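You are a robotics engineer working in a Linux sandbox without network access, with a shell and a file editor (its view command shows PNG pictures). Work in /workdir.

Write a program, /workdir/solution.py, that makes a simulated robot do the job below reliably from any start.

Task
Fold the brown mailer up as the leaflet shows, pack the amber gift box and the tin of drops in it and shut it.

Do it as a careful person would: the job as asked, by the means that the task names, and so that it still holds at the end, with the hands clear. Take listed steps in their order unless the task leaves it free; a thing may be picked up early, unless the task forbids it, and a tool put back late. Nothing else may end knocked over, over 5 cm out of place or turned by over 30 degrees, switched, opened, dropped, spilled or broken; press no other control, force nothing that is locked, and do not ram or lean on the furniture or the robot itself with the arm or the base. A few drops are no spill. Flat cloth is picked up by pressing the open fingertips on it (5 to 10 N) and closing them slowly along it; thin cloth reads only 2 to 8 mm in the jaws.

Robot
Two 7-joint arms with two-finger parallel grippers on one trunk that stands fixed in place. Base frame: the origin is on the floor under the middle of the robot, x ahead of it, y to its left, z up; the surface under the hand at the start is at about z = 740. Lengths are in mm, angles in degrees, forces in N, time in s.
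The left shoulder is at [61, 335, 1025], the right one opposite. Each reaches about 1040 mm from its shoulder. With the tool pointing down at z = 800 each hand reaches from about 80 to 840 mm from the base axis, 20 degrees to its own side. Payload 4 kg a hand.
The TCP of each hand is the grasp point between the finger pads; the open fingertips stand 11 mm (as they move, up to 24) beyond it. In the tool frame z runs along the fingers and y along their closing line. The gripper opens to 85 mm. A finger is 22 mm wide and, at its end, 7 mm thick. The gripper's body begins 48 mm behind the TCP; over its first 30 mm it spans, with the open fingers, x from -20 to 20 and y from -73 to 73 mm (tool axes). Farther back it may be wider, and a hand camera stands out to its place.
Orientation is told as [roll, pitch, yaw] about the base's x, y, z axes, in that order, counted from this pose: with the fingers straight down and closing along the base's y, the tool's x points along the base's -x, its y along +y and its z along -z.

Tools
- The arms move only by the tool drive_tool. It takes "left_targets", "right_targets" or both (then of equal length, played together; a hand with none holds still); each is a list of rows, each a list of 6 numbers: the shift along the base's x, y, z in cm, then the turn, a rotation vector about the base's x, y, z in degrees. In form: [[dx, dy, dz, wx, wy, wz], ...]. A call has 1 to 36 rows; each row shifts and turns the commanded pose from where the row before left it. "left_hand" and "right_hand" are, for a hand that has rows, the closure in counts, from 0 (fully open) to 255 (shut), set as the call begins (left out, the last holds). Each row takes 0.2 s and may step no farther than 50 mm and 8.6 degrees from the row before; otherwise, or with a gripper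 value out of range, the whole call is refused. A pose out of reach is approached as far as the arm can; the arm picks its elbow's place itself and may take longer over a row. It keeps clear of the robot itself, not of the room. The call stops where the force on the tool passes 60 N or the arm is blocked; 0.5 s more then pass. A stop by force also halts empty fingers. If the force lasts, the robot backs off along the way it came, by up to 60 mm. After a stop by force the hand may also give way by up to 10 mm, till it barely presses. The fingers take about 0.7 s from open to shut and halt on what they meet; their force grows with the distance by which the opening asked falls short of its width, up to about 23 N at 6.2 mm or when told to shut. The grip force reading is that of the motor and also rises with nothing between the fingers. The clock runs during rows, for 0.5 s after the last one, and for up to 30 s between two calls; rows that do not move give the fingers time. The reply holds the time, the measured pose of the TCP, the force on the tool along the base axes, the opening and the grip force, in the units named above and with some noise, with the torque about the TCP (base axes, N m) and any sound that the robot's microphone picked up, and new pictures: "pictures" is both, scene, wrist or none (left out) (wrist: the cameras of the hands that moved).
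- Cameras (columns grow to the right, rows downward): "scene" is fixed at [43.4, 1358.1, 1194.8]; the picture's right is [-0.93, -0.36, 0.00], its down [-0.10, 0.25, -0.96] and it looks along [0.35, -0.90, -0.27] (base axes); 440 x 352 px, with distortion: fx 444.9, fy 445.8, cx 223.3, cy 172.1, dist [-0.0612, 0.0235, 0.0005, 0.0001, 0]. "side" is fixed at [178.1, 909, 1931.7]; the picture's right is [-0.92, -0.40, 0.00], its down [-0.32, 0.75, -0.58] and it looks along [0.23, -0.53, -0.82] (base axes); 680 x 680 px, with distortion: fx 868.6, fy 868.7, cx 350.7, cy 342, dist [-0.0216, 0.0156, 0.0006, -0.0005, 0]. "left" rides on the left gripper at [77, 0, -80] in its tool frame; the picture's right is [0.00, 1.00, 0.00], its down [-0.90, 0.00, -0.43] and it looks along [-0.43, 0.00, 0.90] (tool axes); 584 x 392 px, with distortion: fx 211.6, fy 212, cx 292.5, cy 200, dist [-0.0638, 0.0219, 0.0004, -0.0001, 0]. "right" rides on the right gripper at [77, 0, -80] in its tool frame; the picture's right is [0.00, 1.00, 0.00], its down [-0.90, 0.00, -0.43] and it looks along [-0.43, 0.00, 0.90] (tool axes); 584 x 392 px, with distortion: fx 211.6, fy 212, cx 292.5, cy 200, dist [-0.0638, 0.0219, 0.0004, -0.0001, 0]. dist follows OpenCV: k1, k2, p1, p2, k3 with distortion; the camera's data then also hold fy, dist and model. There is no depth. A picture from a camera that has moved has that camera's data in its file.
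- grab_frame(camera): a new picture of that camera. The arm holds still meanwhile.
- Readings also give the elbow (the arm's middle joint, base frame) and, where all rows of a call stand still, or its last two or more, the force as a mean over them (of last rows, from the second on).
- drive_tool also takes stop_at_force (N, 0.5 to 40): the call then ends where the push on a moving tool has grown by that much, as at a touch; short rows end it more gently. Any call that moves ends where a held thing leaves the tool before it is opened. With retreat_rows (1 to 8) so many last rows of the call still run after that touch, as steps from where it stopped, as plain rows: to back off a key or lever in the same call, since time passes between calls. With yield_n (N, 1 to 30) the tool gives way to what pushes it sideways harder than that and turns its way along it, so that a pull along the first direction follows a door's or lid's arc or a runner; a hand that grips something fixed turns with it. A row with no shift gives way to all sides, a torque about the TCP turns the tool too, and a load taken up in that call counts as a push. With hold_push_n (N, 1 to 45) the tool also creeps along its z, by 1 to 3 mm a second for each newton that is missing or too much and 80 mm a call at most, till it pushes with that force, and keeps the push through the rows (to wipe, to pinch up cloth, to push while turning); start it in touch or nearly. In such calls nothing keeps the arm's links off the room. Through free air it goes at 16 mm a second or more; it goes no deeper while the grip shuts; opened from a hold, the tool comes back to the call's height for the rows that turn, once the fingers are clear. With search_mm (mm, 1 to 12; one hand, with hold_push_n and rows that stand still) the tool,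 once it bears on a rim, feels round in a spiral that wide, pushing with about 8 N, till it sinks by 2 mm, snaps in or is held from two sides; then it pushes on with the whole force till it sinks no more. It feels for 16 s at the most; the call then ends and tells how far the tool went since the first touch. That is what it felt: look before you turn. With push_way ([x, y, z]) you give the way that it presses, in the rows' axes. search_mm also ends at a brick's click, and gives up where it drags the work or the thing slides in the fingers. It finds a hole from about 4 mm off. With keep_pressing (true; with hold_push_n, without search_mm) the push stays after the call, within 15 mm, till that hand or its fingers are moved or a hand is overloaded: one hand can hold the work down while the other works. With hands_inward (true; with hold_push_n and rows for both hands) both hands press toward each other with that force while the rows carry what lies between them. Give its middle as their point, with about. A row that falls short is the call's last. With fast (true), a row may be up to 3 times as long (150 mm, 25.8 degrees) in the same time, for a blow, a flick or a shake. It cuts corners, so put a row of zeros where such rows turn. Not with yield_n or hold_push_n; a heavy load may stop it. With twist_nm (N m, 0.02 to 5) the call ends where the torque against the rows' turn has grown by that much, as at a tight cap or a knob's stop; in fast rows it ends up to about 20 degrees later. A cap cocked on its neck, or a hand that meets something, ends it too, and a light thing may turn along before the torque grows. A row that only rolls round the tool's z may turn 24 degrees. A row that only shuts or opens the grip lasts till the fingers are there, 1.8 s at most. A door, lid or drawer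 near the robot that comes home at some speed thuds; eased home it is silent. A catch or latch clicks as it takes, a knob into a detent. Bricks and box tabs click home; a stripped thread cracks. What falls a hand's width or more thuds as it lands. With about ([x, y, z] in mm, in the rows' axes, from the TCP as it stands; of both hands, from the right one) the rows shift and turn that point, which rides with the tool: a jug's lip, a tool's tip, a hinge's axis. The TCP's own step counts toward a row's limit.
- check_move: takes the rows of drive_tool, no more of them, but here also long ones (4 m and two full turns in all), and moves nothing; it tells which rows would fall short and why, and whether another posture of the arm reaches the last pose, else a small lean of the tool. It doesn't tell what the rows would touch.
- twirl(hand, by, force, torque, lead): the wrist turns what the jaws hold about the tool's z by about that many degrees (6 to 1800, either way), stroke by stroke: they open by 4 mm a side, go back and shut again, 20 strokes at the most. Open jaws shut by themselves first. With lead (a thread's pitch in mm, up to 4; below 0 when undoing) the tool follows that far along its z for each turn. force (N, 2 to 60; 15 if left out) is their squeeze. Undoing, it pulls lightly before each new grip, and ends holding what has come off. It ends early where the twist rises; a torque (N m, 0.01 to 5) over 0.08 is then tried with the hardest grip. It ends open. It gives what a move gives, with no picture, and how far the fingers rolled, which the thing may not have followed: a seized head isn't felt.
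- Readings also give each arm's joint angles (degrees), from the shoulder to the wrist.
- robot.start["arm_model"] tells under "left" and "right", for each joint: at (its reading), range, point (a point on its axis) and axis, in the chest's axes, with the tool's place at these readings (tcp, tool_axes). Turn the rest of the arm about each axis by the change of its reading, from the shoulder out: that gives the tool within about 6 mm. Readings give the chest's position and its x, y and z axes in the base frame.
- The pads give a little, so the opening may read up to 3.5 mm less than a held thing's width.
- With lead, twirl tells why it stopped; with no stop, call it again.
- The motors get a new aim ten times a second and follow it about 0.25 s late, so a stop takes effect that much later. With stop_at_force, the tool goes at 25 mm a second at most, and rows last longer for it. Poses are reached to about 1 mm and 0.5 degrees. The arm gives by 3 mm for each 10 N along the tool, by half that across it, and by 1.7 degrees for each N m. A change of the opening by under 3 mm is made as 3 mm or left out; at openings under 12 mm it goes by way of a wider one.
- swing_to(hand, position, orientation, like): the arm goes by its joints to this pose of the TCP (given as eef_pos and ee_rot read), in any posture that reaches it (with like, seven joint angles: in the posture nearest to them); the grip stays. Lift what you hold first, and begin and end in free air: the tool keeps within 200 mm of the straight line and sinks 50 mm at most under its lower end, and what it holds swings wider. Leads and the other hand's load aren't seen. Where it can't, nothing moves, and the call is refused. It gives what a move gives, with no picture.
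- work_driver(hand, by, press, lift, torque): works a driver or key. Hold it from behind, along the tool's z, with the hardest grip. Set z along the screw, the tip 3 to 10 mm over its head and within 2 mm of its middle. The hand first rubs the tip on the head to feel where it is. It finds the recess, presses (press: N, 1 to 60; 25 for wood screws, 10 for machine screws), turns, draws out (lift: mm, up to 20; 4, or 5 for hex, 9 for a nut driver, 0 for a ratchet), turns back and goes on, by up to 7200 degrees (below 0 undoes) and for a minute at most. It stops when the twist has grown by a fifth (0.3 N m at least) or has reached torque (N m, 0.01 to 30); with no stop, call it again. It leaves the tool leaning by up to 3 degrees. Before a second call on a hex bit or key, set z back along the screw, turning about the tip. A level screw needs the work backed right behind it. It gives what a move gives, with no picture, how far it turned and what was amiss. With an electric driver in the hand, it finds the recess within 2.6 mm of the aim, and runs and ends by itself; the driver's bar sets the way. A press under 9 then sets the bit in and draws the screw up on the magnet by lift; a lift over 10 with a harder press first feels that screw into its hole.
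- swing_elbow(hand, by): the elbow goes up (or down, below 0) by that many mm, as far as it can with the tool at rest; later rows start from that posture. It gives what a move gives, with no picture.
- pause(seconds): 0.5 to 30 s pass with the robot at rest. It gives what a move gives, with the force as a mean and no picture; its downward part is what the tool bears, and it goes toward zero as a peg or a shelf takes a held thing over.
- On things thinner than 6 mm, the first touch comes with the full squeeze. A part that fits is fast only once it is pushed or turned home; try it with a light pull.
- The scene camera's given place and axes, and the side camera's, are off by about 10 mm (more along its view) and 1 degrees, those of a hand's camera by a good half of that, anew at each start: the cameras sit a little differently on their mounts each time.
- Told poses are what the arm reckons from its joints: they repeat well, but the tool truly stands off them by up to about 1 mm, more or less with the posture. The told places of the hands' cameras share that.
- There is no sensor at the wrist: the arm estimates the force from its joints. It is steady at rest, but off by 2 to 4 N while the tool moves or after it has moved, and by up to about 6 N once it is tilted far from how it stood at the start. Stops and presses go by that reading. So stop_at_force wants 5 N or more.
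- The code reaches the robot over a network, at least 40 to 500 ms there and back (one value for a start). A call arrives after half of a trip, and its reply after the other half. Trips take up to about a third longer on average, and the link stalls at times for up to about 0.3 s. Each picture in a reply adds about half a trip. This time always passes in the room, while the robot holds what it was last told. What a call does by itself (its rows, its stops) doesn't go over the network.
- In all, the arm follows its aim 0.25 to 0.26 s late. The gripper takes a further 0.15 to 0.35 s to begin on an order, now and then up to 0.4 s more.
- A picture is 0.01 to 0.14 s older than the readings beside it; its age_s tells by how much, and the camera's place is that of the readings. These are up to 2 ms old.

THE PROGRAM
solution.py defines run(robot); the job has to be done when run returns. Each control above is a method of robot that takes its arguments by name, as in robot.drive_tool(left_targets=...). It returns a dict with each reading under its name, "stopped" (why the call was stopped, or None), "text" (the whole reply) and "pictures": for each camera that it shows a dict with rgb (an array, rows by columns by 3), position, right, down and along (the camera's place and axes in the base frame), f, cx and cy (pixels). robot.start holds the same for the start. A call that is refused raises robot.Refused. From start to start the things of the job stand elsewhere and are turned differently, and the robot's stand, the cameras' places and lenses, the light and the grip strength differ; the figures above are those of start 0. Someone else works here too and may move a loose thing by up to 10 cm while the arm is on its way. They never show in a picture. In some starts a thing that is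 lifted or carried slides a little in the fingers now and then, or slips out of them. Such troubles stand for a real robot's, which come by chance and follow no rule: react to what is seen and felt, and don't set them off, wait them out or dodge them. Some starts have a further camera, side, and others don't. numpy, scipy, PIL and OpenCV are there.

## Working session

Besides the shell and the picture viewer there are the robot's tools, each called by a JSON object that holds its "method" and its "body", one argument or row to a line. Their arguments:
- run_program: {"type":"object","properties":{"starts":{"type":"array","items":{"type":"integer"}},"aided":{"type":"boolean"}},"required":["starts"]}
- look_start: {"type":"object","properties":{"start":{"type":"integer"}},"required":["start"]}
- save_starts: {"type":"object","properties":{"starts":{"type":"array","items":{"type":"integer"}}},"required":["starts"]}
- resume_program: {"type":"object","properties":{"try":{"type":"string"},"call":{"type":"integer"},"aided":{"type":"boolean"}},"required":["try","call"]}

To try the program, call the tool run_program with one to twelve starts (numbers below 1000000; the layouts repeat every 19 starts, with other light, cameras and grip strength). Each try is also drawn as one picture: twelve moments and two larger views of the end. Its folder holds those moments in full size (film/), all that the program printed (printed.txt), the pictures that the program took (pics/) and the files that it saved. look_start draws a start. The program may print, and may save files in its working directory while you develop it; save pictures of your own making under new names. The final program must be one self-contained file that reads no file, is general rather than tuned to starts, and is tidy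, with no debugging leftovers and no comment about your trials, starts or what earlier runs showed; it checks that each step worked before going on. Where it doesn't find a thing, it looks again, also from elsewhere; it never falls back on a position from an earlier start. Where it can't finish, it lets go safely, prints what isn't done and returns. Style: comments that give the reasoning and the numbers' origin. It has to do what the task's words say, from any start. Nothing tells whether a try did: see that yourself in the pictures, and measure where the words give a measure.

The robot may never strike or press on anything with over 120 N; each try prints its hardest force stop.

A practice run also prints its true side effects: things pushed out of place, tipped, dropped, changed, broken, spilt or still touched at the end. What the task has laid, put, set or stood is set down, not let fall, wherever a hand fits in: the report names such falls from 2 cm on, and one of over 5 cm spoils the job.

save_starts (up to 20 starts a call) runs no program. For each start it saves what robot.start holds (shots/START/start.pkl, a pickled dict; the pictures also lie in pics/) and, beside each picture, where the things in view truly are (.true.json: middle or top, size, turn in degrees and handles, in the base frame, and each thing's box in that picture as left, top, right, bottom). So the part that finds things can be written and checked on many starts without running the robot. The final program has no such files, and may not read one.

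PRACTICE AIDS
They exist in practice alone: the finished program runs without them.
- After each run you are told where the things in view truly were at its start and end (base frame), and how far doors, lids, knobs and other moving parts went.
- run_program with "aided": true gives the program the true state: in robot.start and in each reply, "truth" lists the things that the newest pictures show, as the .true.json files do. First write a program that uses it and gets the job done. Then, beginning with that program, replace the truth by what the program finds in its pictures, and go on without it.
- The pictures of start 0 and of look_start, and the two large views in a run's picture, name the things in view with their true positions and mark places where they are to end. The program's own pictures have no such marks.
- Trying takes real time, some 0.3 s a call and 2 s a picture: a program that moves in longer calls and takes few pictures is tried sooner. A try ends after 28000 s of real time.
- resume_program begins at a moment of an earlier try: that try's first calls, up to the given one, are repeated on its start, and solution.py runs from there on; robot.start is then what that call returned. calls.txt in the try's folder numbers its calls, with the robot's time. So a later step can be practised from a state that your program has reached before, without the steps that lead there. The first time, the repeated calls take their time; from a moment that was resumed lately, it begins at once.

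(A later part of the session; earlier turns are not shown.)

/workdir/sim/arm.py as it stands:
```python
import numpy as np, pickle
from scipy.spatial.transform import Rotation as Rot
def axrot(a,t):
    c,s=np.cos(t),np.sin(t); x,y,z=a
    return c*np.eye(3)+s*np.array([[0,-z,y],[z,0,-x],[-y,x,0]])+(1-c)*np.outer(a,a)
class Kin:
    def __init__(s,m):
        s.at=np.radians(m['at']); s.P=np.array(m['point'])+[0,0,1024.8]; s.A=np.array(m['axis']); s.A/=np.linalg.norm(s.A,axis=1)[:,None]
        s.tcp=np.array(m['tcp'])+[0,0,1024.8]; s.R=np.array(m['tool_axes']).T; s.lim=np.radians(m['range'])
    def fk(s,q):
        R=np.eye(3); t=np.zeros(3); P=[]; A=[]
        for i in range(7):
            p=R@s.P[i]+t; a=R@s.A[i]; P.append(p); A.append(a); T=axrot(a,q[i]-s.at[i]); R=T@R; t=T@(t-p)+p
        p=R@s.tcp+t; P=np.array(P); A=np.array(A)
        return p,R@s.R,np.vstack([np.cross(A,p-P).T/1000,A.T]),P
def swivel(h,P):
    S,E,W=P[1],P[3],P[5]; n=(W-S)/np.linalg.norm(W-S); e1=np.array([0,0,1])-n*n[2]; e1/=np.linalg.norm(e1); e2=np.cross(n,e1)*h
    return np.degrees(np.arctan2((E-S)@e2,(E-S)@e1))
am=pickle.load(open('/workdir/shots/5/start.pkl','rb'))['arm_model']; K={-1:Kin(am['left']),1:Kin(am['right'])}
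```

```bash
cd /workdir; sed -n 331,800p fin/p3.py
```

```text
                self.packed.add(item)
                carry_in()
            except Failed as trouble:
                print('packing the %s: %s' % (item.name, trouble))
                self.let_go()
                self.look()
        raise Failed('packing the %s did not work' % item.name)

    # ---- bringing the mailer square

    def route(self, x):
        """Places of the mailer on its way to x in the lane, square to the robot. While it turns it
        is kept on the table and, before that, off the leaflet's stand."""
        m, route = self.mailer, []
        change = vec(x - m.x, self.lane - m.y, wrap(-m.turn))
        # About 20 mm a row; a degree moves the pressing fingers by 3.7 mm.
        for part in span(0, 1, 20 / max(20, np.linalg.norm(change[:2]), 3.7 * abs(change[2]))):
            place = m.moved(*vec(m.x, m.y, m.turn) + part * change)
            xs = place.rims()[0][:, 0]
            place.x += min(max(0, self.room.near - xs.min()), self.room.far - 15 - xs.max())
            route.append(place)
        return route

    def drag(self, x):
        """Slide the mailer by two shut hands pressed on flat panels, by up to 65 degrees at a time."""
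        m, arms, room = self.mailer, self.arms, self.room
        route = [m] + [place for place in self.route(x) if abs(place.turn - m.turn) < 65]
        spots = [(-212, 0), (212, 0)]
        if m.fold['back'] < 3:
            spots += [(-135, -95), (135, -95), (-125, 205), (125, 205), (0, 290), (0, -95)]
        tracks = [np.array([place.at(RIGHT, u, v, 0) for place in route]) for u, v in spots]

        def merit(left, right):
            """The hands should stay well apart, over the table, within reach and off the windbreak."""
            both = np.vstack([left, right])
            excess = (both[:, 0].max() - 660, room.near + 30 - both[:, 0].min(), room.right + 200 - both[:, 1].min())
            return (left - right)[:, 1].min() - 4 * np.maximum(excess, 0).sum()

        tracks = dict(zip(NAME, max(((p, q) for p in tracks for q in tracks), key=lambda pair: merit(*pair))))

        def over(h, point, z):
            return leaning(point + (0, 0, z + SHUT_TIP[2]), -h * 50, 0)

        arms.move({h: [over(h, tracks[h][0], 130), over(h, tracks[h][0], 50)] for h in NAME}, {LEFT: SHUT, RIGHT: SHUT}, fast=True)
        arms.move({h: [over(h, tracks[h][0], 12)] for h in NAME})
        # 5 mm below the card's face gives about 8 N. The card lags the fingers by about 10 mm.
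        arms.move({h: [over(h, tracks[h][0], -2)] for h in NAME}, step=8)
        ends = {h: track[-1] + 10 * unit(track[-1] - track[-2]) for h, track in tracks.items()}
        arms.move({h: [over(h, point, -2) for point in (*tracks[h][1:], ends[h])] for h in NAME})
        arms.move({h: [over(h, ends[h], 40)] for h in NAME})
        self.mailer = route[-1]

    def square_up(self, x):
        def done():
            m, goal = self.mailer, self.route(x)[-1]
            return np.hypot(m.x - goal.x, m.y - goal.y) < 16 and abs(m.turn) < 4

        self.until('bringing the mailer square', done, lambda: self.drag(x), tries=8)

    # ---- back and front walls

    def lid_gap(self):
        """How high the lid stands over the table where a finger is to go under it."""
        return 215 * sin(min(90, self.mailer.fold['back'])) + 148 * sin(self.mailer.fold['lid'])

    def lift_lid(self):
        """No finger gets under flat card. But one pushed sideways against the wing's edge takes it up
        by friction, and the bent creases then leave the lid standing off the table."""
        arms = self.arms

        def at_edge(fold, bite, z=-1):
            r = 180 - 0.95 * bite
            return self.pose(LEFT, 132 - 0.32 * bite, HALF_WIDTH + r * cos(fold), r * sin(fold) + z, spin=19, tip=(11, 0, 24))

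        self.hold_down(RIGHT, -10, 0, 12, 30, meanwhile={LEFT: [at_edge(0, -7, 60)]})
        for bite in (7, 7, 9, 5, 11, 8, 13, 6):
            if self.lid_gap() > 14:
                return
            arms.move({LEFT: [at_edge(0, -7, 30)]}, {LEFT: SHUT})
            arms.move({LEFT: [at_edge(0, -7)]}, step=15)
            arms.move({LEFT: [at_edge(0, bite)]})
            arms.move({LEFT: [at_edge(4, bite), at_edge(10, bite + 1)] + [at_edge(f, bite + 2) for f in (18, 26, 34, 42)]})
            arms.move({LEFT: [at_edge(34, bite + 1), at_edge(26, bite), at_edge(20, 4), at_edge(16, 0), at_edge(14, -10),
                              self.pose(LEFT, 190, 230, 90, spin=19), self.pose(LEFT, 200, 120, 170, spin=19)]})
            self.glance(LEFT, 'back')
        if self.lid_gap() <= 14:
            raise Failed('the lid did not come off the table')

    def fold_back_wall(self):
        """Raise the lid with the back wall, then crease the wall to about 150, which leaves it near 90."""
        arms = self.arms

        def under_lid(fold, a=66, r=215):
            # The hand leans far outward, so that it passes under the lid from the side; at first the
            # card lies on the flank of its fingers, 30 mm over their lowest corner.
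            off = HALF_BOARD + 11 * sin(fold) + (30 if fold < 90 else -5.4) * cos(fold)
            return self.pose(LEFT, a, HALF_WIDTH + r * cos(fold) + off * sin(fold),
                             max(6, HALF_BOARD + r * sin(fold) - off * cos(fold)), 50 - 0.6 * max(0, fold - 90))

        def on_wall(fold, r):
            return self.behind_wall(LEFT, 40, 1, fold, r, 10, 12)

        self.lift_lid()
        self.travel(LEFT, 240, 220, 130, SHUT)
        arms.swing(LEFT, self.pose(LEFT, 200, 285, 110, 50), 35)
        arms.move({LEFT: [self.pose(LEFT, 125, 285, 50, 50), under_lid(0, 110)]})
        arms.move({LEFT: [under_lid(0)]}, step=15)
        arms.move({LEFT: [under_lid(f) for f in (*span(0, 80), *span(80, 20, 13))]})
        # The crease is broken now, so the right hand can hold from the side flap, out of the lid's way.
        arms.rise(RIGHT, 50)
        self.hold_down(RIGHT, 205, 0, 14, 35, high=45)
        arms.move({LEFT: [under_lid(f) for f in span(20, 143)]})
        # The lid lies on the base by now and would only bend: push on the wall itself, and give the
        # crease time to set.
        arms.move({LEFT: [on_wall(138, 190), on_wall(133, 100)] + [on_wall(f, 55) for f in (130, 140, 150, 160)]})
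        arms.wait(7)
        arms.move({LEFT: [on_wall(145, 55), on_wall(130, 55), on_wall(133, 100), on_wall(138, 190), under_lid(135)]
                   + [under_lid(f) for f in span(135, 76, 12)] + [under_lid(74, 190), self.pose(LEFT, 260, 60, 150, 15, spin=20)]})
        arms.rise(RIGHT, 60)
        self.mailer.fold.update({'back': 89, 'lid': 6, ('back ear', LEFT): -15, ('back ear', RIGHT): -15})

    def fold_front_wall(self):
        """Pushing the upright lid back rocks the mailer on its back crease and lifts the front wall's
        edge for the left fingers. They crease it to about 145, which leaves it near 85."""
        arms = self.arms

        def on_lid_face(fold):
            v = HALF_WIDTH + 175 * cos(fold) - HALF_BOARD * sin(fold)
            return self.pose(RIGHT, 20, v, HALF_BOARD * (1 + cos(fold)) + 175 * sin(fold), 15, min(-10, 60 - fold), tip=(-11, 0, 24))

        def on_wall(fold):
            out, back = np.interp(fold, [32, 80], [8, 20]), np.interp(fold, [32, 80], [-33, -15])
            a = np.interp(fold, [32, 90], [28, 42])
            if fold > 100:
                return self.behind_wall(LEFT, a, -1, fold, 54, out, back)
            return self.behind_wall(LEFT, a, -1, fold, 68.6, out, back, overlap=np.interp(fold, [32, 60, 100], [22, 19, 14]))

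        forward = self.mailer.way(LEFT, 0, -1, 0)
        ready = shifted(on_wall(32), 30 * forward)
        self.holder = RIGHT
        arms.move({RIGHT: [self.pose(RIGHT, 200, -20, 200, 10, spin=10)], LEFT: [self.pose(LEFT, 120, -90, 170, 0, -10, 10)]},
                  {LEFT: SHUT, RIGHT: SHUT}, fast=True)
        arms.swing(RIGHT, self.pose(RIGHT, 150, -20, 190, 15, -15), 35)
        arms.swing(LEFT, raised(ready, 90), 40)
        if self.mailer.fold['front'] < 30:
            arms.move({RIGHT: [on_lid_face(110)] + [on_lid_face(f) for f in span(110, 52)]})
            arms.move({LEFT: [ready, on_wall(32)]})
            arms.move({RIGHT: [on_lid_face(f) for f in span(52, 96)]})
            self.hold_down(RIGHT, -8, 15, 25, 35)
            # Rocking slides the mailer back by about 14 mm and opens the back wall to about 70.
            self.mailer = self.mailer.moved(*self.mailer.at(RIGHT, 0, 14, 0)[:2], self.mailer.turn)
            self.mailer.fold.update(back=70, front=19)
            self.glance(RIGHT)
        else:
            self.hold_down(RIGHT, -8, 15, 25, 35)
            arms.move({LEFT: [ready, on_wall(32)]})
        arms.move({LEFT: [on_wall(f) for f in span(32, 156)]})
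        arms.wait(6)
        arms.move({LEFT: [on_wall(f) for f in span(156, 72, 14)] + [raised(shifted(on_wall(72), 15 * forward), 70)]})
        arms.rise(RIGHT, 80)
        self.mailer.fold.update({'front': 84, ('front ear', LEFT): -9, ('front ear', RIGHT): -9})

    # ---- ears and side walls

    def fold_ears(self, h):
        """Sweep each ear that still stands out round to 170; it springs back to nearly 90."""
        arms, outward = self.arms, self.mailer.way(h, 60, 0, 0)
        arms.move({h: [self.pose(h, 240, 0, 150, 30, spin=20)], -h: [self.pose(-h, 110, -10, 150, 15, spin=10)]},
                  {LEFT: SHUT, RIGHT: SHUT}, fast=True)
        arms.swing(h, self.pose(h, 240, 0, 130, 30, spin=20), 45)
        arms.swing(-h, self.pose(-h, 100, -10, 130, 15), 25)
        self.hold_down(-h, 35, -5, 15, 30)
        for side, ear, wall in ((1, 'back ear', 76), (-1, 'front ear', 82)):
            if self.mailer.fold[ear, h] >= 65:
                continue
            # The walls rest a little open while their ears are pushed.
            up_wall, out_of_wall = vec(0, side * cos(wall), sin(wall)), vec(0, side * sin(wall), -cos(wall))

            def on_ear(fold):
                along = cos(fold) * vec(1, 0, 0) - sin(fold) * out_of_wall
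                normal = sin(fold) * vec(1, 0, 0) + cos(fold) * out_of_wall
                point = (vec(EAR_CREASE, side * HALF_WIDTH, HALF_BOARD) + np.interp(fold, [90, 150], [24, 17]) * up_wall
                         + 46 * along + HALF_BOARD * normal)
                if side < 0:
                    lean = np.interp(fold, [0, 90, 170], [15, 28, 15]), np.interp(fold, [0, 120], [0, 3]), 0
                else:   # far outward, to pass under the lid's wing
                    lean = np.interp(fold, [60, 150], [52, 40]), np.interp(fold, [0, 130], [12, -10]), 20
                return self.pose(h, *point, *lean, normal=normal)

            start = shifted(on_ear(0), self.mailer.way(h, 0, side * 40, 0))
            arms.move({h: [shifted(raised(start, 50), outward), start]})
            arms.move({h: [on_ear(f) for f in (*span(-20, 172, 18), *span(172, 60, 28))] + [shifted(raised(on_ear(60), 50), outward)]})
            self.mailer.fold[ear, h] = 87
        arms.rise(-h, 80)

    def fold_side(self, h):
        """Raise the outer wall, roll the inner wall over the ears, and click its tabs into their slots."""
        arms, m, g = self.arms, self.mailer, -h
        outward, across = m.way(h, 1, 0, 0), m.way(RIGHT, 1, 0, 0)
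        front = 86 if self.latched else 82

        def at_flap(fold, out, spin, v):
            """The flank of the shut fingers on the free edge of the unbent flap, their tip 14 mm under it."""
            return self.pose(h, HALF_LENGTH + SIDE_FLAP * cos(fold) + HALF_BOARD * sin(fold), v,
                             HALF_BOARD * (1 - cos(fold)) + SIDE_FLAP * sin(fold), out, 0, spin, tip=(0, h * 7 * cos(spin), 10))

        def under_flap(fold):
            return at_flap(fold, 45 - 0.3 * fold, 180, -42)

        def behind_flap(fold):
            return at_flap(fold, 15 * (88 - fold) / 52, 0, -8)

        def on_front(rock=0, fold=front, z=37.5):
            pose = turned(self.pose(g, 72, -HALF_WIDTH, z, 6, 0, 90), m.at(g, 0, -HALF_WIDTH, HALF_BOARD), (90 - fold) * across)
            return turned(pose, m.at(g, 0, HALF_WIDTH, 0), -rock * across)

        def inner_finger(a, z, width):
            return self.pose(h, a, -8, z, tip=(0, h * width / 2, tip_reach(width)))

        ready = shifted(under_flap(9.5), 35 * outward)
        self.holder = g
        self.travel(h, 270, -42, 190, SHUT)
        arms.swing(h, raised(ready, 90), 0)
        self.travel(g, 110, -80, 170, 45)
        arms.swing(g, on_front(z=131), 30)
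        arms.move({g: [on_front(z=80), on_front()]}, step=25)
        self.pinch(g, 'front wall')
        # Rocked back by 18 degrees, the flap's front corner is 35 mm off the table.
        arms.move({g: [on_front(rock) for rock in (6, 12, 18)]})
        arms.move({h: [ready, under_flap(9.5)]})
        arms.move({g: [on_front(12), on_front(6), raised(on_front(), -8)]})
        arms.move({h: [under_flap(f) for f in span(10, 88)]})
        # Front and back walls must stand square, or their ears are too high for the wall top to pass.
        arms.move({g: [raised(on_front(fold=f), -6) for f in span(front, 89)]})
        clear = self.pose(h, 280, -10, 170, 35, 0, 180)
        arms.move({h: [under_flap(f) for f in span(88, 36, 13)] + [clear]})
        if not self.latched:
            def behind_lid(fold, a=88):
                return self.behind_wall(h, a, 1, fold, 160, 45, 10, 180)

            arms.move({h: [behind_lid(58, 220), behind_lid(58)] + [behind_lid(f) for f in span(58, 90.5)]})
            arms.move({h: [behind_lid(70), behind_lid(70, 220), clear]})
            m.fold.update(front=88, back=88)
        # The flap rests near 45 now. With the camera to the front the hand clears the wing.
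        arms.swing(h, raised(shifted(behind_flap(36), 25 * outward), 90), 30)
        arms.move({h: [shifted(behind_flap(36), 10 * outward)] + [behind_flap(f) for f in span(36, 88)]})
        arms.move({h: [inner_finger(118, 116, 46)]})
        arms.set_jaws(h, 46)
        # The inner finger bends the inner wall over and down, round the wall top 70 mm up, while the
        # outer one comes to stand against the outer wall (a = 110.5).
        for a, z in ((99, 112), (83, 103), (72, 85), (65, 70), (65, 54), (65, 42)):
            arms.move({h: [inner_finger(a, z, 46)]}, step=15)
        # The tabs scrape over the base, so the jaws must squeeze low down, right next to them.
        arms.move({h: [inner_finger(76.5, 35, 34)] * 3}, {h: 34})
        arms.move({h: [inner_finger(76.5, 10, 34)]}, step=10)
        arms.move({h: [inner_finger(88.5, 10, 22)] * 4}, {h: 22})
        arms.clicks = 0
        arms.move({h: [inner_finger(98.5, 10, 12)] * 5}, {h: SHUT})
        if not 7 < arms.opening(h) < 12:
            raise Failed('the jaws read %.1f mm on the three layers' % arms.opening(h))
        arms.set_jaws(h, 36)
        arms.move({h: [self.pose(h, 105, -8, 90)]})
        arms.set_jaws(h, SHUT)
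        # About 20 N on the wall top drives the two tabs down into their slots.
        for _ in range(3):
            arms.move({h: [self.pose(h, 105, -8, z) for z in (72, 58, 58, 58)]}, step=7)
            arms.move({h: [self.pose(h, 105, -8, 90)]})
            if arms.clicks >= 2:
                break
        else:
            raise Failed('the tabs did not click')
        arms.move({g: [raised(arms.aim[g], 6)] * 3}, {g: 25})
        arms.move({h: [raised(arms.aim[h], 60)], g: [raised(arms.aim[g], 100)]})
        self.latched.add(h)
        m.fold.update({(name, h): 90 for name in ('outer', 'top', 'inner', 'front ear', 'back ear')}, front=89, back=89)

    # ---- the lid

    def hold_front(self, g, push=5):
        """Pinch the front wall near hand g's end, leaning outward to leave the other hand room, and
        push it down by that many mm (2.5 N each)."""
        pose = turned(self.pose(g, 60, -HALF_WIDTH, 49, 38, 0, 90), self.mailer.at(g, 0, -HALF_WIDTH, HALF_BOARD),
                      self.mailer.way(RIGHT, 3, 0, 0))
        self.holder = g
        self.travel(g, 200, -66, 230, 30)
        self.arms.swing(g, drawn_back(pose, 90), 35)
        self.arms.move({g: [drawn_back(pose, 40), pose]}, step=25)
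        self.pinch(g, 'front wall')
        self.arms.move({g: [raised(pose, -push)]})

    def free_front(self, g, push=5):
        self.arms.move({g: [raised(self.arms.aim[g], push)] * 3}, {g: 25})
        self.arms.move({g: [drawn_back(self.arms.aim[g], 90)]})
        self.arms.sync(g)

    def place_tray(self):
        """Folding the tuck takes a level hand in front of the lid: it needs the tray 525 mm out."""
        x = min(525, self.room.far - 150)

        def slide():
            m = self.mailer
            self.hold_front(RIGHT, 0)
            pose = turned(self.arms.aim[RIGHT], m.at(RIGHT, 0, 0, 0), (0, 0, -m.turn))
            self.arms.move({RIGHT: [shifted(pose, (x - m.x, self.lane - m.y, 0))]}, step=15)
            self.mailer = m.moved(x, self.lane, 0)
            self.free_front(RIGHT, 0)

        def done():
            return abs(self.mailer.x - x) < 18 and abs(self.mailer.y - self.lane) < 25 and abs(self.mailer.turn) < 5

        self.until('placing the tray', done, slide)

    def fold_wing(self, h):
        """Pinch the wing and crease it to about 145; held there, it stays within 5 degrees of square
        and so goes in past the side wall on its own."""
        arms, begin = self.arms, max(0, self.mailer.fold['wing', h])
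        crease, flat = self.mailer.at(h, *on_lid(WING_CREASE, 0)), self.pose(h, *on_lid(WING_CREASE + 27, 72), 45, 0, 90)

        def on_wing(fold, away=0):
            return turned(drawn_back(flat, away), crease, (0, 0, -h * fold))

        self.hold_front(-h)
        self.travel(h, 230, 0, 230, 50)
        arms.swing(h, on_wing(0, 90), 20)
        arms.move({h: [on_wing(f, 90) for f in span(0, begin)] + [on_wing(begin)]})
        self.pinch(h, 'wing')
        arms.move({h: [on_wing(f) for f in span(begin, 156)]})
        arms.wait(8)
        arms.move({h: [on_wing(f) for f in span(156, 90)]})
        arms.move({h: [on_wing(90)] * 2 + [on_wing(90, 70)]}, {h: 22})
        self.mailer.fold.update({('wing', h): 86, 'lid': 0})
        self.free_front(-h)

    def crease_tuck(self):
        """Pinch the tuck from above and turn it to about 95, the lid leaning back to spare the wrist.
        It rests near 55, where a finger from above can push it on."""
        arms, m = self.arms, self.mailer
        across = m.way(RIGHT, 1, 0, 0)

        def on_tuck(fold, lid, r=32):
            pose = turned(self.pose(RIGHT, *on_lid(60, LID_WIDTH + r), spin=90), m.at(RIGHT, *on_lid(0, LID_WIDTH)), fold * across)
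            return turned(pose, m.at(RIGHT, *on_lid(0, 0)), lid * across)

        self.travel(RIGHT, 170, 0, 300, 75)
        arms.swing(RIGHT, on_tuck(0, 2, 100), 45)
        arms.move({RIGHT: [on_tuck(0, 2)]})
        self.pinch(RIGHT, 'tuck flap')
        arms.move({RIGHT: [on_tuck(100 * part, 2 - 14 * part) for part in span(0, 1, 0.09)]})
        arms.wait(5)
        arms.move({RIGHT: [on_tuck(85, -8), on_tuck(70, -4), on_tuck(55, 0)]})
        arms.move({RIGHT: [on_tuck(55, 0)] * 2 + [on_tuck(55, 0, 85)]}, {RIGHT: 30})
        m.fold['tuck'] = 54

    def on_shutting_lid(self, closing, height=0):
        return raised(self.pose(LEFT, *on_lid(25, 62, -HALF_BOARD, closing), 20, 15, 150, normal=(0, 0, 1)), height)

    def shut_lid(self):
        """Hold lid and tuck as a V between the right fingers and bring them down until the tuck is
        behind the front wall; the left hand then takes over. The tuck goes to 130 and no further:
        that is enough to clear the wall, and leaves it the spring that holds the lid shut."""
        arms, m = self.arms, self.mailer
        across = m.way(RIGHT, 1, 0, 0)

        def astride(fold, width, closing=0, tilt=0):
            """The front finger on the tuck, 42 mm from its crease, the other one behind the lid."""
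            point = on_lid(15, LID_WIDTH + 42 * cos(fold) + HALF_BOARD * sin(fold), 42 * sin(fold) - HALF_BOARD * cos(fold))
            pose = shifted(self.pose(RIGHT, *point, spin=90, tip=(0, 0, tip_reach(width))),
                           m.way(RIGHT, 0, width / 2 + np.interp(fold, [80, 110], [5, 0]), 0))
            return turned(turned(pose, m.at(RIGHT, *point), -tilt * across), m.at(RIGHT, *on_lid(0, 0)), closing * across)

        if m.fold['lid'] < 70:
            self.hold_front(LEFT)
            if m.fold['tuck'] < 35:
                self.crease_tuck()
            else:
                self.travel(RIGHT, 170, 0, 300, 60)
                arms.swing(RIGHT, raised(astride(45, 60), 70), 45)
            arms.move({RIGHT: [raised(astride(45, 60), 35)]}, {RIGHT: 60})
            arms.move({RIGHT: [astride(f, 60, np.interp(f, [45, 85, 120], [0, 3, -2])) for f in span(30, 120, 15)]})
            arms.move({RIGHT: [astride(131, 36)] * 3}, {RIGHT: 36})
            self.free_front(LEFT)
            arms.move({LEFT: [self.pose(LEFT, 220, -20, 190, 25, 0, 60)]})
            arms.move({RIGHT: [raised(astride(131, 36, c, 25 * c / 70), -3) for c in span(0, 70, 6)]})
            arms.move({LEFT: [self.on_shutting_lid(70, 70), self.on_shutting_lid(70, 10)]}, {LEFT: SHUT})
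            arms.move({LEFT: [self.on_shutting_lid(71)]})
            # The right fingers leave over the top of the front wall.
            held = arms.aim[RIGHT]
            arms.move({RIGHT: [shifted(drawn_back(held, away), m.way(RIGHT, 0, -forward, 0))
                               for away, forward in ((0, 0), (20, 0), (45, 12), (90, 20))]}, {RIGHT: 46}, step=10)
        else:
            self.travel(LEFT, 120, 0, 200, SHUT)
            arms.swing(LEFT, self.on_shutting_lid(71, 70), 20)
        arms.move({LEFT: [self.on_shutting_lid(c) for c in span(71, 90, 3)] + [self.on_shutting_lid(90, -6)]})
        arms.move({RIGHT: [self.pose(RIGHT, 170, -70, 190, 20, -15, 60)]}, fast=True)
        # Held shut, the lid's own crease sets and pushes back less.
        arms.wait(10)
        arms.move({LEFT: [raised(arms.aim[LEFT], 60)]}, step=10)
        m.fold.update({'lid': 91, 'tuck': 89, 'back': 90, ('wing', LEFT): 89, ('wing', RIGHT): 89})

    def is_shut(self):
        """Seen from low behind, the lid's front edge stands out over the front wall if it is ajar."""
        if self.mailer.fold['lid'] < 70:
            return False
        self.arms.move({LEFT: [self.pose(LEFT, 110, -10, 130, 0, 10, 170)]}, {LEFT: OPEN}, fast=True)
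        seen = self.glance(LEFT, 'lid')
        self.arms.rise(LEFT, 80)
        return seen and self.mailer.fold['lid'] > 86

    # ---- all of it

    def steps(self):
        """The job in the leaflet's order, as (what, action)."""
        def lay_out():
            # Flat, the blank reaches 326 mm behind its middle, and a vertical hand about 700 mm out.
            x = min(440, self.room.far - 350)
            self.make_room([self.mailer] + self.route(x))
            self.square_up(x)

        def front_and_back():
            self.fold_until('folding the back wall', 'back', 72, self.fold_back_wall)
            # With the lid up, the hands need 250 mm behind the middle, and room in front of it.
            self.square_up(min(500, self.room.far - 250))
            self.make_room([self.mailer])
            self.fold_until('folding the front wall', 'front', 70, self.fold_front_wall)

        def ears():
            for h in NAME:
                pair = [('back ear', h), ('front ear', h)]
                self.until('folding the %s ears' % NAME[h], lambda: min(self.mailer.fold[ear] for ear in pair) >= 65,
                           lambda: self.fold_ears(h), *pair)

        def sides():
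            for h in NAME:
                self.make_room([self.mailer])
                self.until('folding the %s side' % NAME[h], lambda: h in self.latched, lambda: self.fold_side(h))
            self.place_tray()

        def wings():
            for h in NAME:
                self.fold_until('folding the %s wing' % NAME[h], ('wing', h), 76, lambda: self.fold_wing(h))

        return [('finding the blank', self.survey), ('laying it square', lay_out),
                ('front and back walls', front_and_back), ('ears', ears), ('side walls', sides),
                ('packing the gift box', lambda: self.pack(GIFT_BOX)), ('packing the tin', lambda: self.pack(TIN)),
                ('wings', wings),
                ('shutting the lid', lambda: self.until('shutting the lid', self.is_shut, self.shut_lid, 'lid', 'tuck'))]


def run(robot):
    job = Job(robot)
    steps = job.steps()
    for number, (what, action) in enumerate(steps):
        try:
            action()
        except (Failed, robot.Refused) as trouble:
            job.let_go()
            print('Stopped: %s. Not done: %s.' % (trouble, '; '.join(name for name, _ in steps[number:])))
            return
    print('The mailer is folded, packed and shut.')
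```

```bash
cd /workdir; cat sim/rep.py
```

```text
"""Local stand-in for the practice robot: same calls, rough physics, for designing motions."""
import numpy as np, mujoco, cv2, pickle, copy
from scipy.spatial.transform import Rotation as Rot
R0=np.diag([-1.,1.,-1.])
def rpy(r,p,y): return Rot.from_euler('xyz',[r,p,y],degrees=True).as_matrix()@R0
def rect(u0,u1,v0,v1): return [(u0,v0),(u1,v0),(u1,v1),(u0,v1)]
EAR=[(105.5,69.5),(163,69.5),(167,73),(167,116),(145,129),(105.5,132.5)]
WING=[(97,258),(156,238),(156,191),(140,167),(125,150),(110,139),(97,136)]
# name: parent, pivot, axis, polygon, hinge length
PAN={'base':(None,(0,0),None,rect(-108.5,108.5,-66.7,66.7),0),
 'front wall':('base',(0,-66.7),(-1,0),rect(-105.5,105.5,-135.3,-66.7),211),
 'back wall':('base',(0,66.7),(1,0),rect(-105.5,105.5,66.7,134),211),
 'lid':('back wall',(0,134),(1,0),rect(-97,97,134,264),194),
 'tuck flap':('lid',(0,264),(1,0),[(-92,264),(92,264),(92,306),(86,320),(72,326),(-72,326),(-86,320),(-92,306)],184)}
for n,s in(('left',-1),('right',1)):
    m=lambda P,t=1:[(s*u,t*v) for u,v in P]
    PAN[n+' front ear']=('front wall',(s*105.5,-101),(0,-s),m(EAR,-1),63)
    PAN[n+' back ear']=('back wall',(s*105.5,101),(0,-s),m(EAR),63)
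    PAN[n+' outer wall']=('base',(s*108.5,0),(0,-s),m(rect(108.5,176.5,-67,67)),133)
    PAN[n+' wall top']=(n+' outer wall',(s*176.5,0),(0,-s),m(rect(176.5,183.1,-64,64)),128)
    PAN[n+' inner wall']=(n+' wall top',(s*183.1,0),(0,-s),m([(183.1,-63),(248,-60),(248,60),(183.1,63)]),126)
    PAN[n+' lid wing']=('lid',(s*97,197),(0,-s),m(WING),122)
SH={'front wall':'F','back wall':'B','lid':'lid','tuck flap':'tuck','left front ear':'LFe','right front ear':'RFe','left back ear':'LBe','right back ear':'RBe','left outer wall':'Lo','left wall top':'Lt','left inner wall':'Li','right outer wall':'Ro','right wall top':'Rt','right inner wall':'Ri','left lid wing':'Lw','right lid wing':'Rw'}
f3=lambda v:' '.join('%.6f'%(x/1000) for x in v)
def build(limit=178,mu_card=.4,mu_fin=.65,mu_tab=.42):
    meshes='';
    def body(n):
        nonlocal meshes
        par,pv,ax,poly,L=PAN[n]; o=np.array(PAN[par][1]) if par else np.zeros(2)
        vs=[(u-pv[0],v-pv[1],z) for u,v in poly for z in(-1.5,1.5)]
        meshes+='<mesh name="%s" vertex="%s"/>'%(n,' '.join(f3(v) for v in vs))
        s='<body name="%s" pos="%s">'%(n,f3([pv[0]-o[0],pv[1]-o[1],0]))
        s+='<joint name="%s" axis="%g %g 0" range="-40 %g" armature="2e-5" damping="%g"/>'%(n,ax[0],ax[1],limit,4e-5*L) if par else '<freejoint name="base"/>'
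        s+='<geom name="%s" type="mesh" mesh="%s" density="170" friction="%g" rgba=".8 .6 .35 1"/>'%(n,n,mu_card)
        return s+''.join(body(c) for c in PAN if PAN[c][0]==n)+'</body>'
    blank=body('base')
    def box(n,x0,x1,y0,y1,z0,z1,mu=.4,rgba='.25 .25 .28 1'):
        return '<geom name="%s" type="box" pos="%s" size="%s" friction="%g" priority="2" rgba="%s" class="g"/>'%(n,f3([(x0+x1)/2,(y0+y1)/2,(z0+z1)/2]),f3([abs(x1-x0)/2,abs(y1-y0)/2,abs(z1-z0)/2]),mu,rgba)
    def bar(n,hx,a,b,t):
        a=np.array(a,float);b=np.array(b,float);e=b-a
        return '<geom name="%s" type="box" pos="%s" size="%s" euler="%g 0 0" priority="2" friction=".4" rgba=".3 .3 .33 1" class="g"/>'%(n,f3([0,*(a+b)/2]),f3([hx,np.hypot(*e)/2,t]),np.degrees(np.arctan2(e[1],e[0])))
    gr='';eq='';act=''
    for h in('left','right'):
        H=h[0].upper(); col='.75 .75 .9 1' if h=='left' else '.9 .75 .75 1'
        s='<body name="%s" gravcomp="1"><joint name="%s" type="free"/><inertial pos="0 0 0" mass="3" diaginertia=".03 .03 .03"/>'%(h,h)
        s+='<body gravcomp="1">'+box(H+':palm',-20,20,-35,35,-100,-66)+box(H+':side',-53,-20,-25,25,-117,-83)+box(H+':cam',37,96,-16,16,-110,-82,rgba='.2 .5 .2 1')+box(H+':vision',37,80,-50,50,-170,-140,rgba=col)
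        s+='<geom name="%s:body" type="cylinder" fromto="0 0 -.1 0 0 -.15" size=".0375" class="g" rgba=".3 .3 .33 1"/><geom name="%s:wrist" type="cylinder" fromto="0 0 -.15 0 0 -.34" size=".044" class="g" rgba="%s"/></body>'%(H,H,col)
        for k,g in(('p',1),('m',-1)):
            s+='<body pos="%s" gravcomp="1"><joint name="%s%sa" axis="%d 0 0" range="-1 47" armature=".004" damping=".25"/>'%(f3([0,g*12.7,-76.6]),H,k,g)+bar(H+':knuckle'+k,19,(0,0),(g*37.6,43),5)
            s+='<body pos="%s" gravcomp="1"><joint name="%s%sb" axis="%d 0 0" armature=".001" damping=".01"/>'%(f3([0,g*37.6,43]),H,k,-g)
            s+=box(H+':pad'+k,-11,11,g*-7.7,g*-.7,7.1,44.6,mu_fin,'.1 .1 .1 1')+bar(H+':follow'+k,13,(0,4),(g*17.9,-6.4),6)+'</body></body>'
            s+='<body pos="%s" gravcomp="1"><joint name="%s%sc" axis="%d 0 0" armature=".001" damping=".01"/>'%(f3([0,g*30.6,-83.1]),H,k,g)+bar(H+':driver'+k,12,(0,0),(g*31.5,-3.8),6)+bar(H+':coupler'+k,12,(g*31.5,-3.8),(g*37.6,43),5.5)+'</body>'
            for a,b in(('b','a'),('c','a')): eq+='<joint joint1="%s%s%s" joint2="%s%s%s" solref=".003 1" solimp=".99 .999 .001"/>'%(H,k,a,H,k,b)
        eq+='<joint joint1="%sma" joint2="%spa" solref=".003 1" solimp=".99 .999 .001"/>'%(H,H)
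        act+='<position name="%s" joint="%spa" kp="42" forcerange="-2.4 2.4"/>'%(H,H)
        gr+=s+'</body>'
    xml='''<mujoco><option timestep=".001" integrator="implicitfast" cone="elliptic" impratio="20" noslip_iterations="2"><flag multiccd="enable"/></option>
<default><geom solref=".003 1" solimp=".95 .99 .0005"/><joint solreflimit=".003 1"/><default class="g"><geom contype="2" conaffinity="1" density="50"/></default></default>
<asset>%s</asset><worldbody><geom name="table" type="plane" size="2 2 .1" pos="0 0 .74" friction="%g" priority="1" rgba=".3 .45 .65 1"/>%s%s
<body name="gift" pos=".6 .45 .751"><freejoint name="gift"/><geom name="gift" type="box" size=".0375 .025 .011" mass=".04" friction=".5" rgba=".1 .1 .4 1"/></body>
<body name="tin" pos=".6 -.45 .75"><freejoint name="tin"/><geom name="tin" type="cylinder" size=".027 .01" mass=".04" friction=".5" rgba="1 .5 .1 1"/></body>
</worldbody><equality>%s</equality><actuator>%s</actuator></mujoco>'''%(meshes,mu_tab,blank,gr,eq,act)
    return mujoco.MjModel.from_xml_string(xml)
def axrot(a,t):
    c,s=np.cos(t),np.sin(t); x,y,z=a
    return c*np.eye(3)+s*np.array([[0,-z,y],[z,0,-x],[-y,x,0]])+(1-c)*np.outer(a,a)
from arm import K, swivel
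def segd(a,b,c,d):
    t=np.linspace(0,1,9)[:,None]; P=a+(b-a)*t; e=d-c; u=np.clip((P-c)@e/(e@e),0,1)[:,None]
    return np.linalg.norm(P-c-u*e,axis=1).min()
class Arm:
    """minimum-norm tracking, as the real arm does it"""
    def __init__(s,m,h): s.k=K[h]; s.tcp=s.k.tcp; s.h=h; s.q=s.k.at.copy(); s.P=s.k.fk(s.q)[3]; s.p=s.tcp; s.reset()
    def reset(s): s.worst=(99,''); s.ymin=1e9; s.sw=[]
    def ik(s,p,R,note=True):
        p0,Q,_,_=s.k.fk(s.q); w=Rot.from_matrix(R@Q.T).as_rotvec(); n=int(max(np.linalg.norm(p-p0)/25,np.linalg.norm(w)/.08))+1
        for t in list(np.linspace(0,1,n+1)[1:])+[1]:
            x,Rx,J,P=s.k.fk(s.q); e=np.r_[(p0+(p-p0)*t-x)/1000,Rot.from_matrix(Rot.from_rotvec(w*t).as_matrix()@Q@Rx.T).as_rotvec()]
            s.q=s.q+J.T@np.linalg.solve(J@J.T+1e-5*np.eye(6),e)
        s.p,_,_,s.P=s.k.fk(s.q)
        if note: s.note(p)
    def note(s,p):
        d=np.degrees(s.q); m=np.degrees(np.minimum(s.q-s.k.lim[:,0],s.k.lim[:,1]-s.q)); m[3]=min(m[3],d[3]-15); i=m.argmin(); s.sw.append(swivel(s.h,s.P))
        if np.linalg.norm(s.p-p)>4: s.worst=(-99,'far')
        s.worst=min(s.worst,(m[i],'j%d=%.0f'%(i+1,d[i]))); s.ymin=min(s.ymin,s.P[3][1],s.P[5][1])
    def set(s,q,p,R): s.q=np.radians(q); s.ik(p,R,False)
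    def links(s): return [(s.P[1],s.P[3],60),(s.P[3],s.P[5],50),(s.P[5],s.P[5]+(s.p-s.P[5])*.55,46)]
def armgap(A,B): return min(segd(a,b,c,d)-r-t for a,b,r in A.links() for c,d,t in B.links())
class Refused(Exception): pass
def qopen(w):
    """knuckle angle for an opening w (mm)"""
    return np.arctan2(37.6,43)-np.arcsin(np.clip((w/2+7.7-12.7)/57.12,-1,1))
class Robot:
    Refused=Refused; strict=True; mute=(); kin=False; agap=999; wall=-700
    def __init__(s,pose=(430,0,-90),angles={},seed=0,ik=True,soft=1.,slope=.54,**kw):
        s.m=m=build(**kw); s.d=d=mujoco.MjData(m); s.useik=ik; s.slope=slope
        st=pickle.load(open('/workdir/shots/5/start.pkl','rb')); s.am=st['arm_model']; s.arm={h:Arm(s.am[h],-1 if h=='left' else 1) for h in('left','right')}
        s.names=[n for n in PAN if n!='base']; s.jid=np.array([m.joint(n).id for n in s.names]); s.qa=m.jnt_qposadr[s.jid]
        s.L=np.array([PAN[n][4] for n in s.names])/211*soft; s.top=np.full(16,11.); s.rest=np.zeros(16); s.latch={'left':0,'right':0}
        q=d.joint('base').qpos; q[:3]=[pose[0]/1e3,pose[1]/1e3,.7415]; q[3:]=Rot.from_euler('z',pose[2],degrees=True).as_quat(scalar_first=True)
        s.cr=np.zeros(16); m.dof_frictionloss[m.jnt_dofadr[s.jid]]=.03*s.L; m.dof_solimp[m.jnt_dofadr[s.jid]]=[.9999,.9999,.001,.5,2]; m.dof_solref[m.jnt_dofadr[s.jid]]=[.003,1]
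        for n,a in angles.items():
            i=s.names.index({v:k for k,v in SH.items()}[n]); now,top=a; d.qpos[s.qa[i]]=np.radians(now); s.top[i]=top; s.cr[i]=top>100 and n in('F','B'); s.rest[i]=max(0,(slope+.105*s.cr[i])*(top-11)-9)
        s.cmd={};s.grip={'left':0,'right':0}; s.gnow={'left':0.,'right':0.}; s.F={}; s.hist=[]; s.touch={}; s.frames=[]; s.warn=[]
        for h in s.arm:
            a=s.arm[h]; s.cmd[h]=(a.tcp.copy(),rpy(0,0,0)); q=d.joint(h).qpos; q[:3]=a.tcp/1e3; q[3:]=Rot.from_matrix(rpy(0,0,0)).as_quat(scalar_first=True)
            k=m.joint(h).dofadr[0]; m.dof_damping[k:k+3]=150; m.dof_damping[k+3:k+6]=2; a.ik(*s.cmd[h])
        s.aim=dict(s.cmd); s.gname=[m.geom(i).name for i in range(m.ngeom)]; s.bid={h:m.body(h).id for h in s.arm}
        mujoco.mj_forward(m,d); s.run(.3); s.start=s.reply(None); s.start['arm_model']=s.am
    def crease(s):
        th=np.degrees(s.d.qpos[s.qa]); top=np.maximum(s.top,th); s.cr*=np.exp(-(top-s.top)/40); s.top=top
        s.cr+=(1-s.cr)*.004/3*((th>top-10)&(top>12)); back=top-(s.slope+.105*s.cr)*(top-11)+9*np.minimum(1,(top-11)/60)
        s.rest=np.clip(s.rest,th-back,th+back); M=(.25+.17*np.exp(-(s.top-11)/20))*s.L; k=M/np.radians(back); r=s.rest.copy()
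        for h in s.latch:
            i=[s.names.index(h+n) for n in(' outer wall',' wall top',' inner wall')]
            if not s.latch[h] and abs(th[i[0]]-90)<6 and abs(th[i].sum()-270)<3 and abs(th[i[1]]-90)<25: s.latch[h]=1; s.sound='click'
            if s.latch[h]: r[i]=90; k[i]=4
        s.m.jnt_stiffness[s.jid]=k; s.m.qpos_spring[s.qa]=np.radians(r)
    def tool(s,h):
        if s.kin: return s.cmd[h]
        b=s.bid[h]; return s.d.xpos[b]*1e3,s.d.xmat[b].reshape(3,3).copy()
    def tick(s):
        for i,h in enumerate(('left','right')):
            p,R=s.tool(h); P,Q=s.aim[h]; e=P-p; a=R[:,2]; ax=a*(a@e); F=ax/.45+(e-ax)/.7; E=Q@R.T
            w=.5*np.array([E[2,1]-E[1,2],E[0,2]-E[2,0],E[1,0]-E[0,1]]); s.d.xfrc_applied[s.bid[h]]=np.r_[F,34*w]
            s.F[h]=-(F-150*s.d.joint(h).qvel[:3]); s.gnow[h]+=np.clip(s.grip[h]-s.gnow[h],-1.5,1.5)
            s.d.ctrl[i]=qopen(85.2-s.gnow[h]/3-(6 if s.gnow[h]>254 else 0))
        s.crease(); mujoco.mj_step(s.m,s.d,4)
    def contacts(s):
        f=np.zeros(6); acc={}
        for i,(a,b) in enumerate(s.d.contact.geom):
            mujoco.mj_contactForce(s.m,s.d,i,f); k=tuple(sorted((SH.get(s.gname[a],s.gname[a]),SH.get(s.gname[b],s.gname[b])))); acc[k]=acc.get(k,0)+f[0]
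        for k,v in acc.items():
            if v>.15 and ('table' not in k or ':' in k[0]+k[1]): s.touch[k]=max(s.touch.get(k,0),v)
    def run(s,t):
        if s.kin: return
        for i in range(int(t/.004)):
            s.tick()
            if i%25==24: s.contacts()
    def gap(s):
        L=[i for i,n in enumerate(s.gname) if n[:2]=='L:']; R=[i for i,n in enumerate(s.gname) if n[:2]=='R:']; x=s.d.geom_xpos; rb=s.m.geom_rbound
        D=np.linalg.norm(x[L][:,None]-x[R][None],axis=2)-rb[L][:,None]-rb[R][None]; best=(.03,'')
        for i,j in zip(*np.where(D<.03)):
            g=mujoco.mj_geomDistance(s.m,s.d,L[i],R[j],.03,None)
            if g<best[0]: best=(g,s.gname[L[i]]+'/'+s.gname[R[j]])
        return best
    def drive_tool(s,left_targets=None,right_targets=None,left_hand=None,right_hand=None,stop_at_force=None,pictures=None,**k):
        rows={h:np.array(r,float) for h,r in(('left',left_targets),('right',right_targets)) if r is not None}
        n=len(next(iter(rows.values()))); s.sound=None; text=''; stop=None; near=(.03,'')
        if n>36 or any(len(r)!=n or np.linalg.norm(r[:,:3],axis=1).max()>5.001*(3 if k.get('fast') else 1) or np.linalg.norm(r[:,3:],axis=1).max()>8.601*(3 if k.get('fast') else 1) for r in rows.values()): raise Refused('rows')
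        for h,g in(('left',left_hand),('right',right_hand)):
            if g is not None and h in rows: s.grip[h]=g
        F0={h:s.F[h].copy() for h in rows}
        for i in range(n):
            N=50
            if stop_at_force: N=max(50,int(max(np.linalg.norm(r[i,:3]) for r in rows.values())*10/25/.004))
            new={h:(s.cmd[h][0]+r[i,:3]*10,Rot.from_rotvec(r[i,3:],degrees=True).as_matrix()@s.cmd[h][1]) for h,r in rows.items()}
            if s.useik:
                for h in rows:
                    if np.abs(rows[h][i]).max()>0: s.arm[h].ik(*new[h])
                s.agap=min(s.agap,armgap(*s.arm.values()))
            if s.kin:
                s.cmd.update(new); s.aim.update(new); s.d.time+=.2; continue
            dR={h:Rot.from_rotvec(r[i,3:]/N,degrees=True).as_matrix() for h,r in rows.items()}
            for j in range(N):
                for h,r in rows.items(): s.aim[h]=(s.aim[h][0]+r[i,:3]*10/N,dR[h]@s.aim[h][1])
                s.tick()
                if j%25==24: s.contacts()
                for h in rows:
                    if np.linalg.norm(s.F[h])>60: stop='force over 60 N'
                    if stop_at_force and j>10 and np.linalg.norm(s.F[h]-F0[h])>stop_at_force: stop='touch'
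                if stop: break
            s.cmd=dict(s.aim); near=min(near,s.gap())
            if stop: break
        if s.kin: return s.reply(None)
        if k.get('hold_push_n'):
            for h in rows:
                w=np.array(k['push_way'],float) if 'push_way' in k else s.aim[h][1][:,2]
                for j in range(400):
                    e=k['hold_push_n']+s.F[h]@w; s.aim[h]=(s.aim[h][0]+w*np.clip(e*2,-30,30)*.004,s.aim[h][1]); s.tick()
            s.cmd=dict(s.aim)
        s.run(.5)
        if stop and stop!='touch' and s.strict: print(s.notes()); s.snap('STOP'); s.sheet(); raise SystemExit(stop)
        if near[0]<.02: s.warn.append('NEAR %.0fmm %s'%(near[0]*1e3,near[1]))
        return s.reply(stop,text)
    def place(s,h,p,R,grip=None):
        """teleport a hand (for setting up a trial)"""
        a=s.arm[h]; p0,Q0=s.cmd[h]
        s.cmd[h]=s.aim[h]=(np.array(p,float),R); q=s.d.joint(h).qpos; q[:3]=np.array(p)/1e3; q[3:]=Rot.from_matrix(R).as_quat(scalar_first=True)
        if grip is not None: s.grip[h]=grip
        mujoco.mj_forward(s.m,s.d)
    def pause(s,seconds): s.sound=None; s.run(seconds); return s.reply(None)
    def truth(s):
        d=s.d; b=d.body('base'); R=b.xmat.reshape(3,3)
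        T=[{'name':'brown mailer','centre':list(b.xpos*1e3),'yaw':round(np.degrees(np.arctan2(R[1,0],R[0,0])),1),'tilt':round(np.degrees(np.arccos(min(1,R[2,2]))))}]
        for n,a in zip(s.names,s.qa): T.append({'name':'brown mailer '+n,'pivot':list(d.body(n).xpos*1e3),'now':round(np.degrees(d.qpos[a]),1)})
        for n,k in(('amber gift box','gift'),('tin of drops','tin')):
            R=d.body(k).xmat.reshape(3,3); T.append({'name':n,'centre':list(d.body(k).xpos*1e3),'yaw':np.degrees(np.arctan2(R[1,0],R[0,0]))})
        return T
    def reply(s,stop,text=''):
        o={'stopped':stop,'text':text+(' sound: click' if getattr(s,'sound',None) else ''),'time_s':s.d.time,'pictures':{},'truth':s.truth()}
        for h in s.arm:
            p,R=s.tool(h); q=s.d.joint(h[0].upper()+'pa').qpos[0]
            o[h+'_eef_pos']=list(p); o[h+'_ee_rot']=list(Rot.from_matrix(R@R0).as_euler('xyz',degrees=True)); o[h+'_contact_force']=list(s.F[h]); o[h+'_ft_torque']=[0,0,0]
            o[h+'_grip_width']=2*(57.12*np.sin(np.arctan2(37.6,43)-q)+5); o[h+'_grip_force']=0; o[h+'_joint angles']=list(np.degrees(s.arm[h].q))
        return o
    def notes(s):
        t=' '.join('%s~%s:%.0f'%(*k,v) for k,v in s.touch.items() if not(k[1] in('base','Ri') and 'pad' in k[0] or k[0]=='F' and 'pad' in k[1] and v>15)); w=[s.warn[len(s.warn)//2]+' x%d'%len(s.warn)] if s.warn else []; s.touch={}; s.warn=[]
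        for h,a in s.arm.items():
            if a.worst[0]<6: w.append('%s %s sw%.0f..%.0f'%(h[0],a.worst[1],min(a.sw),max(a.sw)))
            if a.ymin<s.wall+90: w.append('wall %.0f'%(a.ymin-s.wall))
            if a.sw and min(a.sw)<-25: w.append('%s inward %.0f'%(h[0],min(a.sw)))
            a.reset()
        if s.agap<15: w.append('arms %.0f'%s.agap)
        s.agap=999
        return t+(' !! '+' ; '.join(w) if w else '')
    def view(s,az=200,el=30,dist=900,W=400,H=330,f=640,at=None):
        m,d=s.m,s.d; c=d.body('base').xpos+[0,0,.07] if at is None else np.array(at)/1e3; az,el=np.radians([az,el])
        n=np.array([np.cos(az)*np.cos(el),np.sin(az)*np.cos(el),np.sin(el)]); r=np.array([-np.sin(az),np.cos(az),0]); dn=np.cross(r,n)
        X,Y=np.meshgrid((np.arange(W)-W/2)/f,(np.arange(H)-H/2)/f); D=(-n+X[...,None]*r+Y[...,None]*dn).reshape(-1,3); D/=np.linalg.norm(D,axis=1)[:,None]
        g=np.zeros(W*H,np.int32); t=np.zeros(W*H); N=np.zeros(W*H*3)
        mujoco.mj_multiRay(m,d,c+n*dist/1e3,D.ravel(),None,1,-1,g,t,N,W*H,10)
        N=N.reshape(-1,3); sh=.55+.3*np.abs(N@np.array([.3,.5,.81]))+.2*np.abs((N*D).sum(1))
        im=(np.clip(m.geom_rgba[g,:3]*sh[:,None],0,1)*255).reshape(H,W,3); G=g.reshape(H,W); im[G<0]=220
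        e=np.zeros((H,W),bool); e[1:]|=G[1:]!=G[:-1]; e[:,1:]|=G[:,1:]!=G[:,:-1]; im[e]*=.45
        return im[...,::-1].astype(np.uint8).copy()
    def snap(s,tag,**k):
        im=s.view(**k); cv2.putText(im,tag,(4,14),0,.5,(0,0,255),1); s.frames.append(im)
    def sheet(s,fn='/workdir/view/a.png',cols=4):
        F=s.frames+[s.frames[0]*0]*(-len(s.frames)%cols); cv2.imwrite(fn,np.vstack([np.hstack(F[i:i+cols]) for i in range(0,len(F),cols)])); s.frames=[]
```

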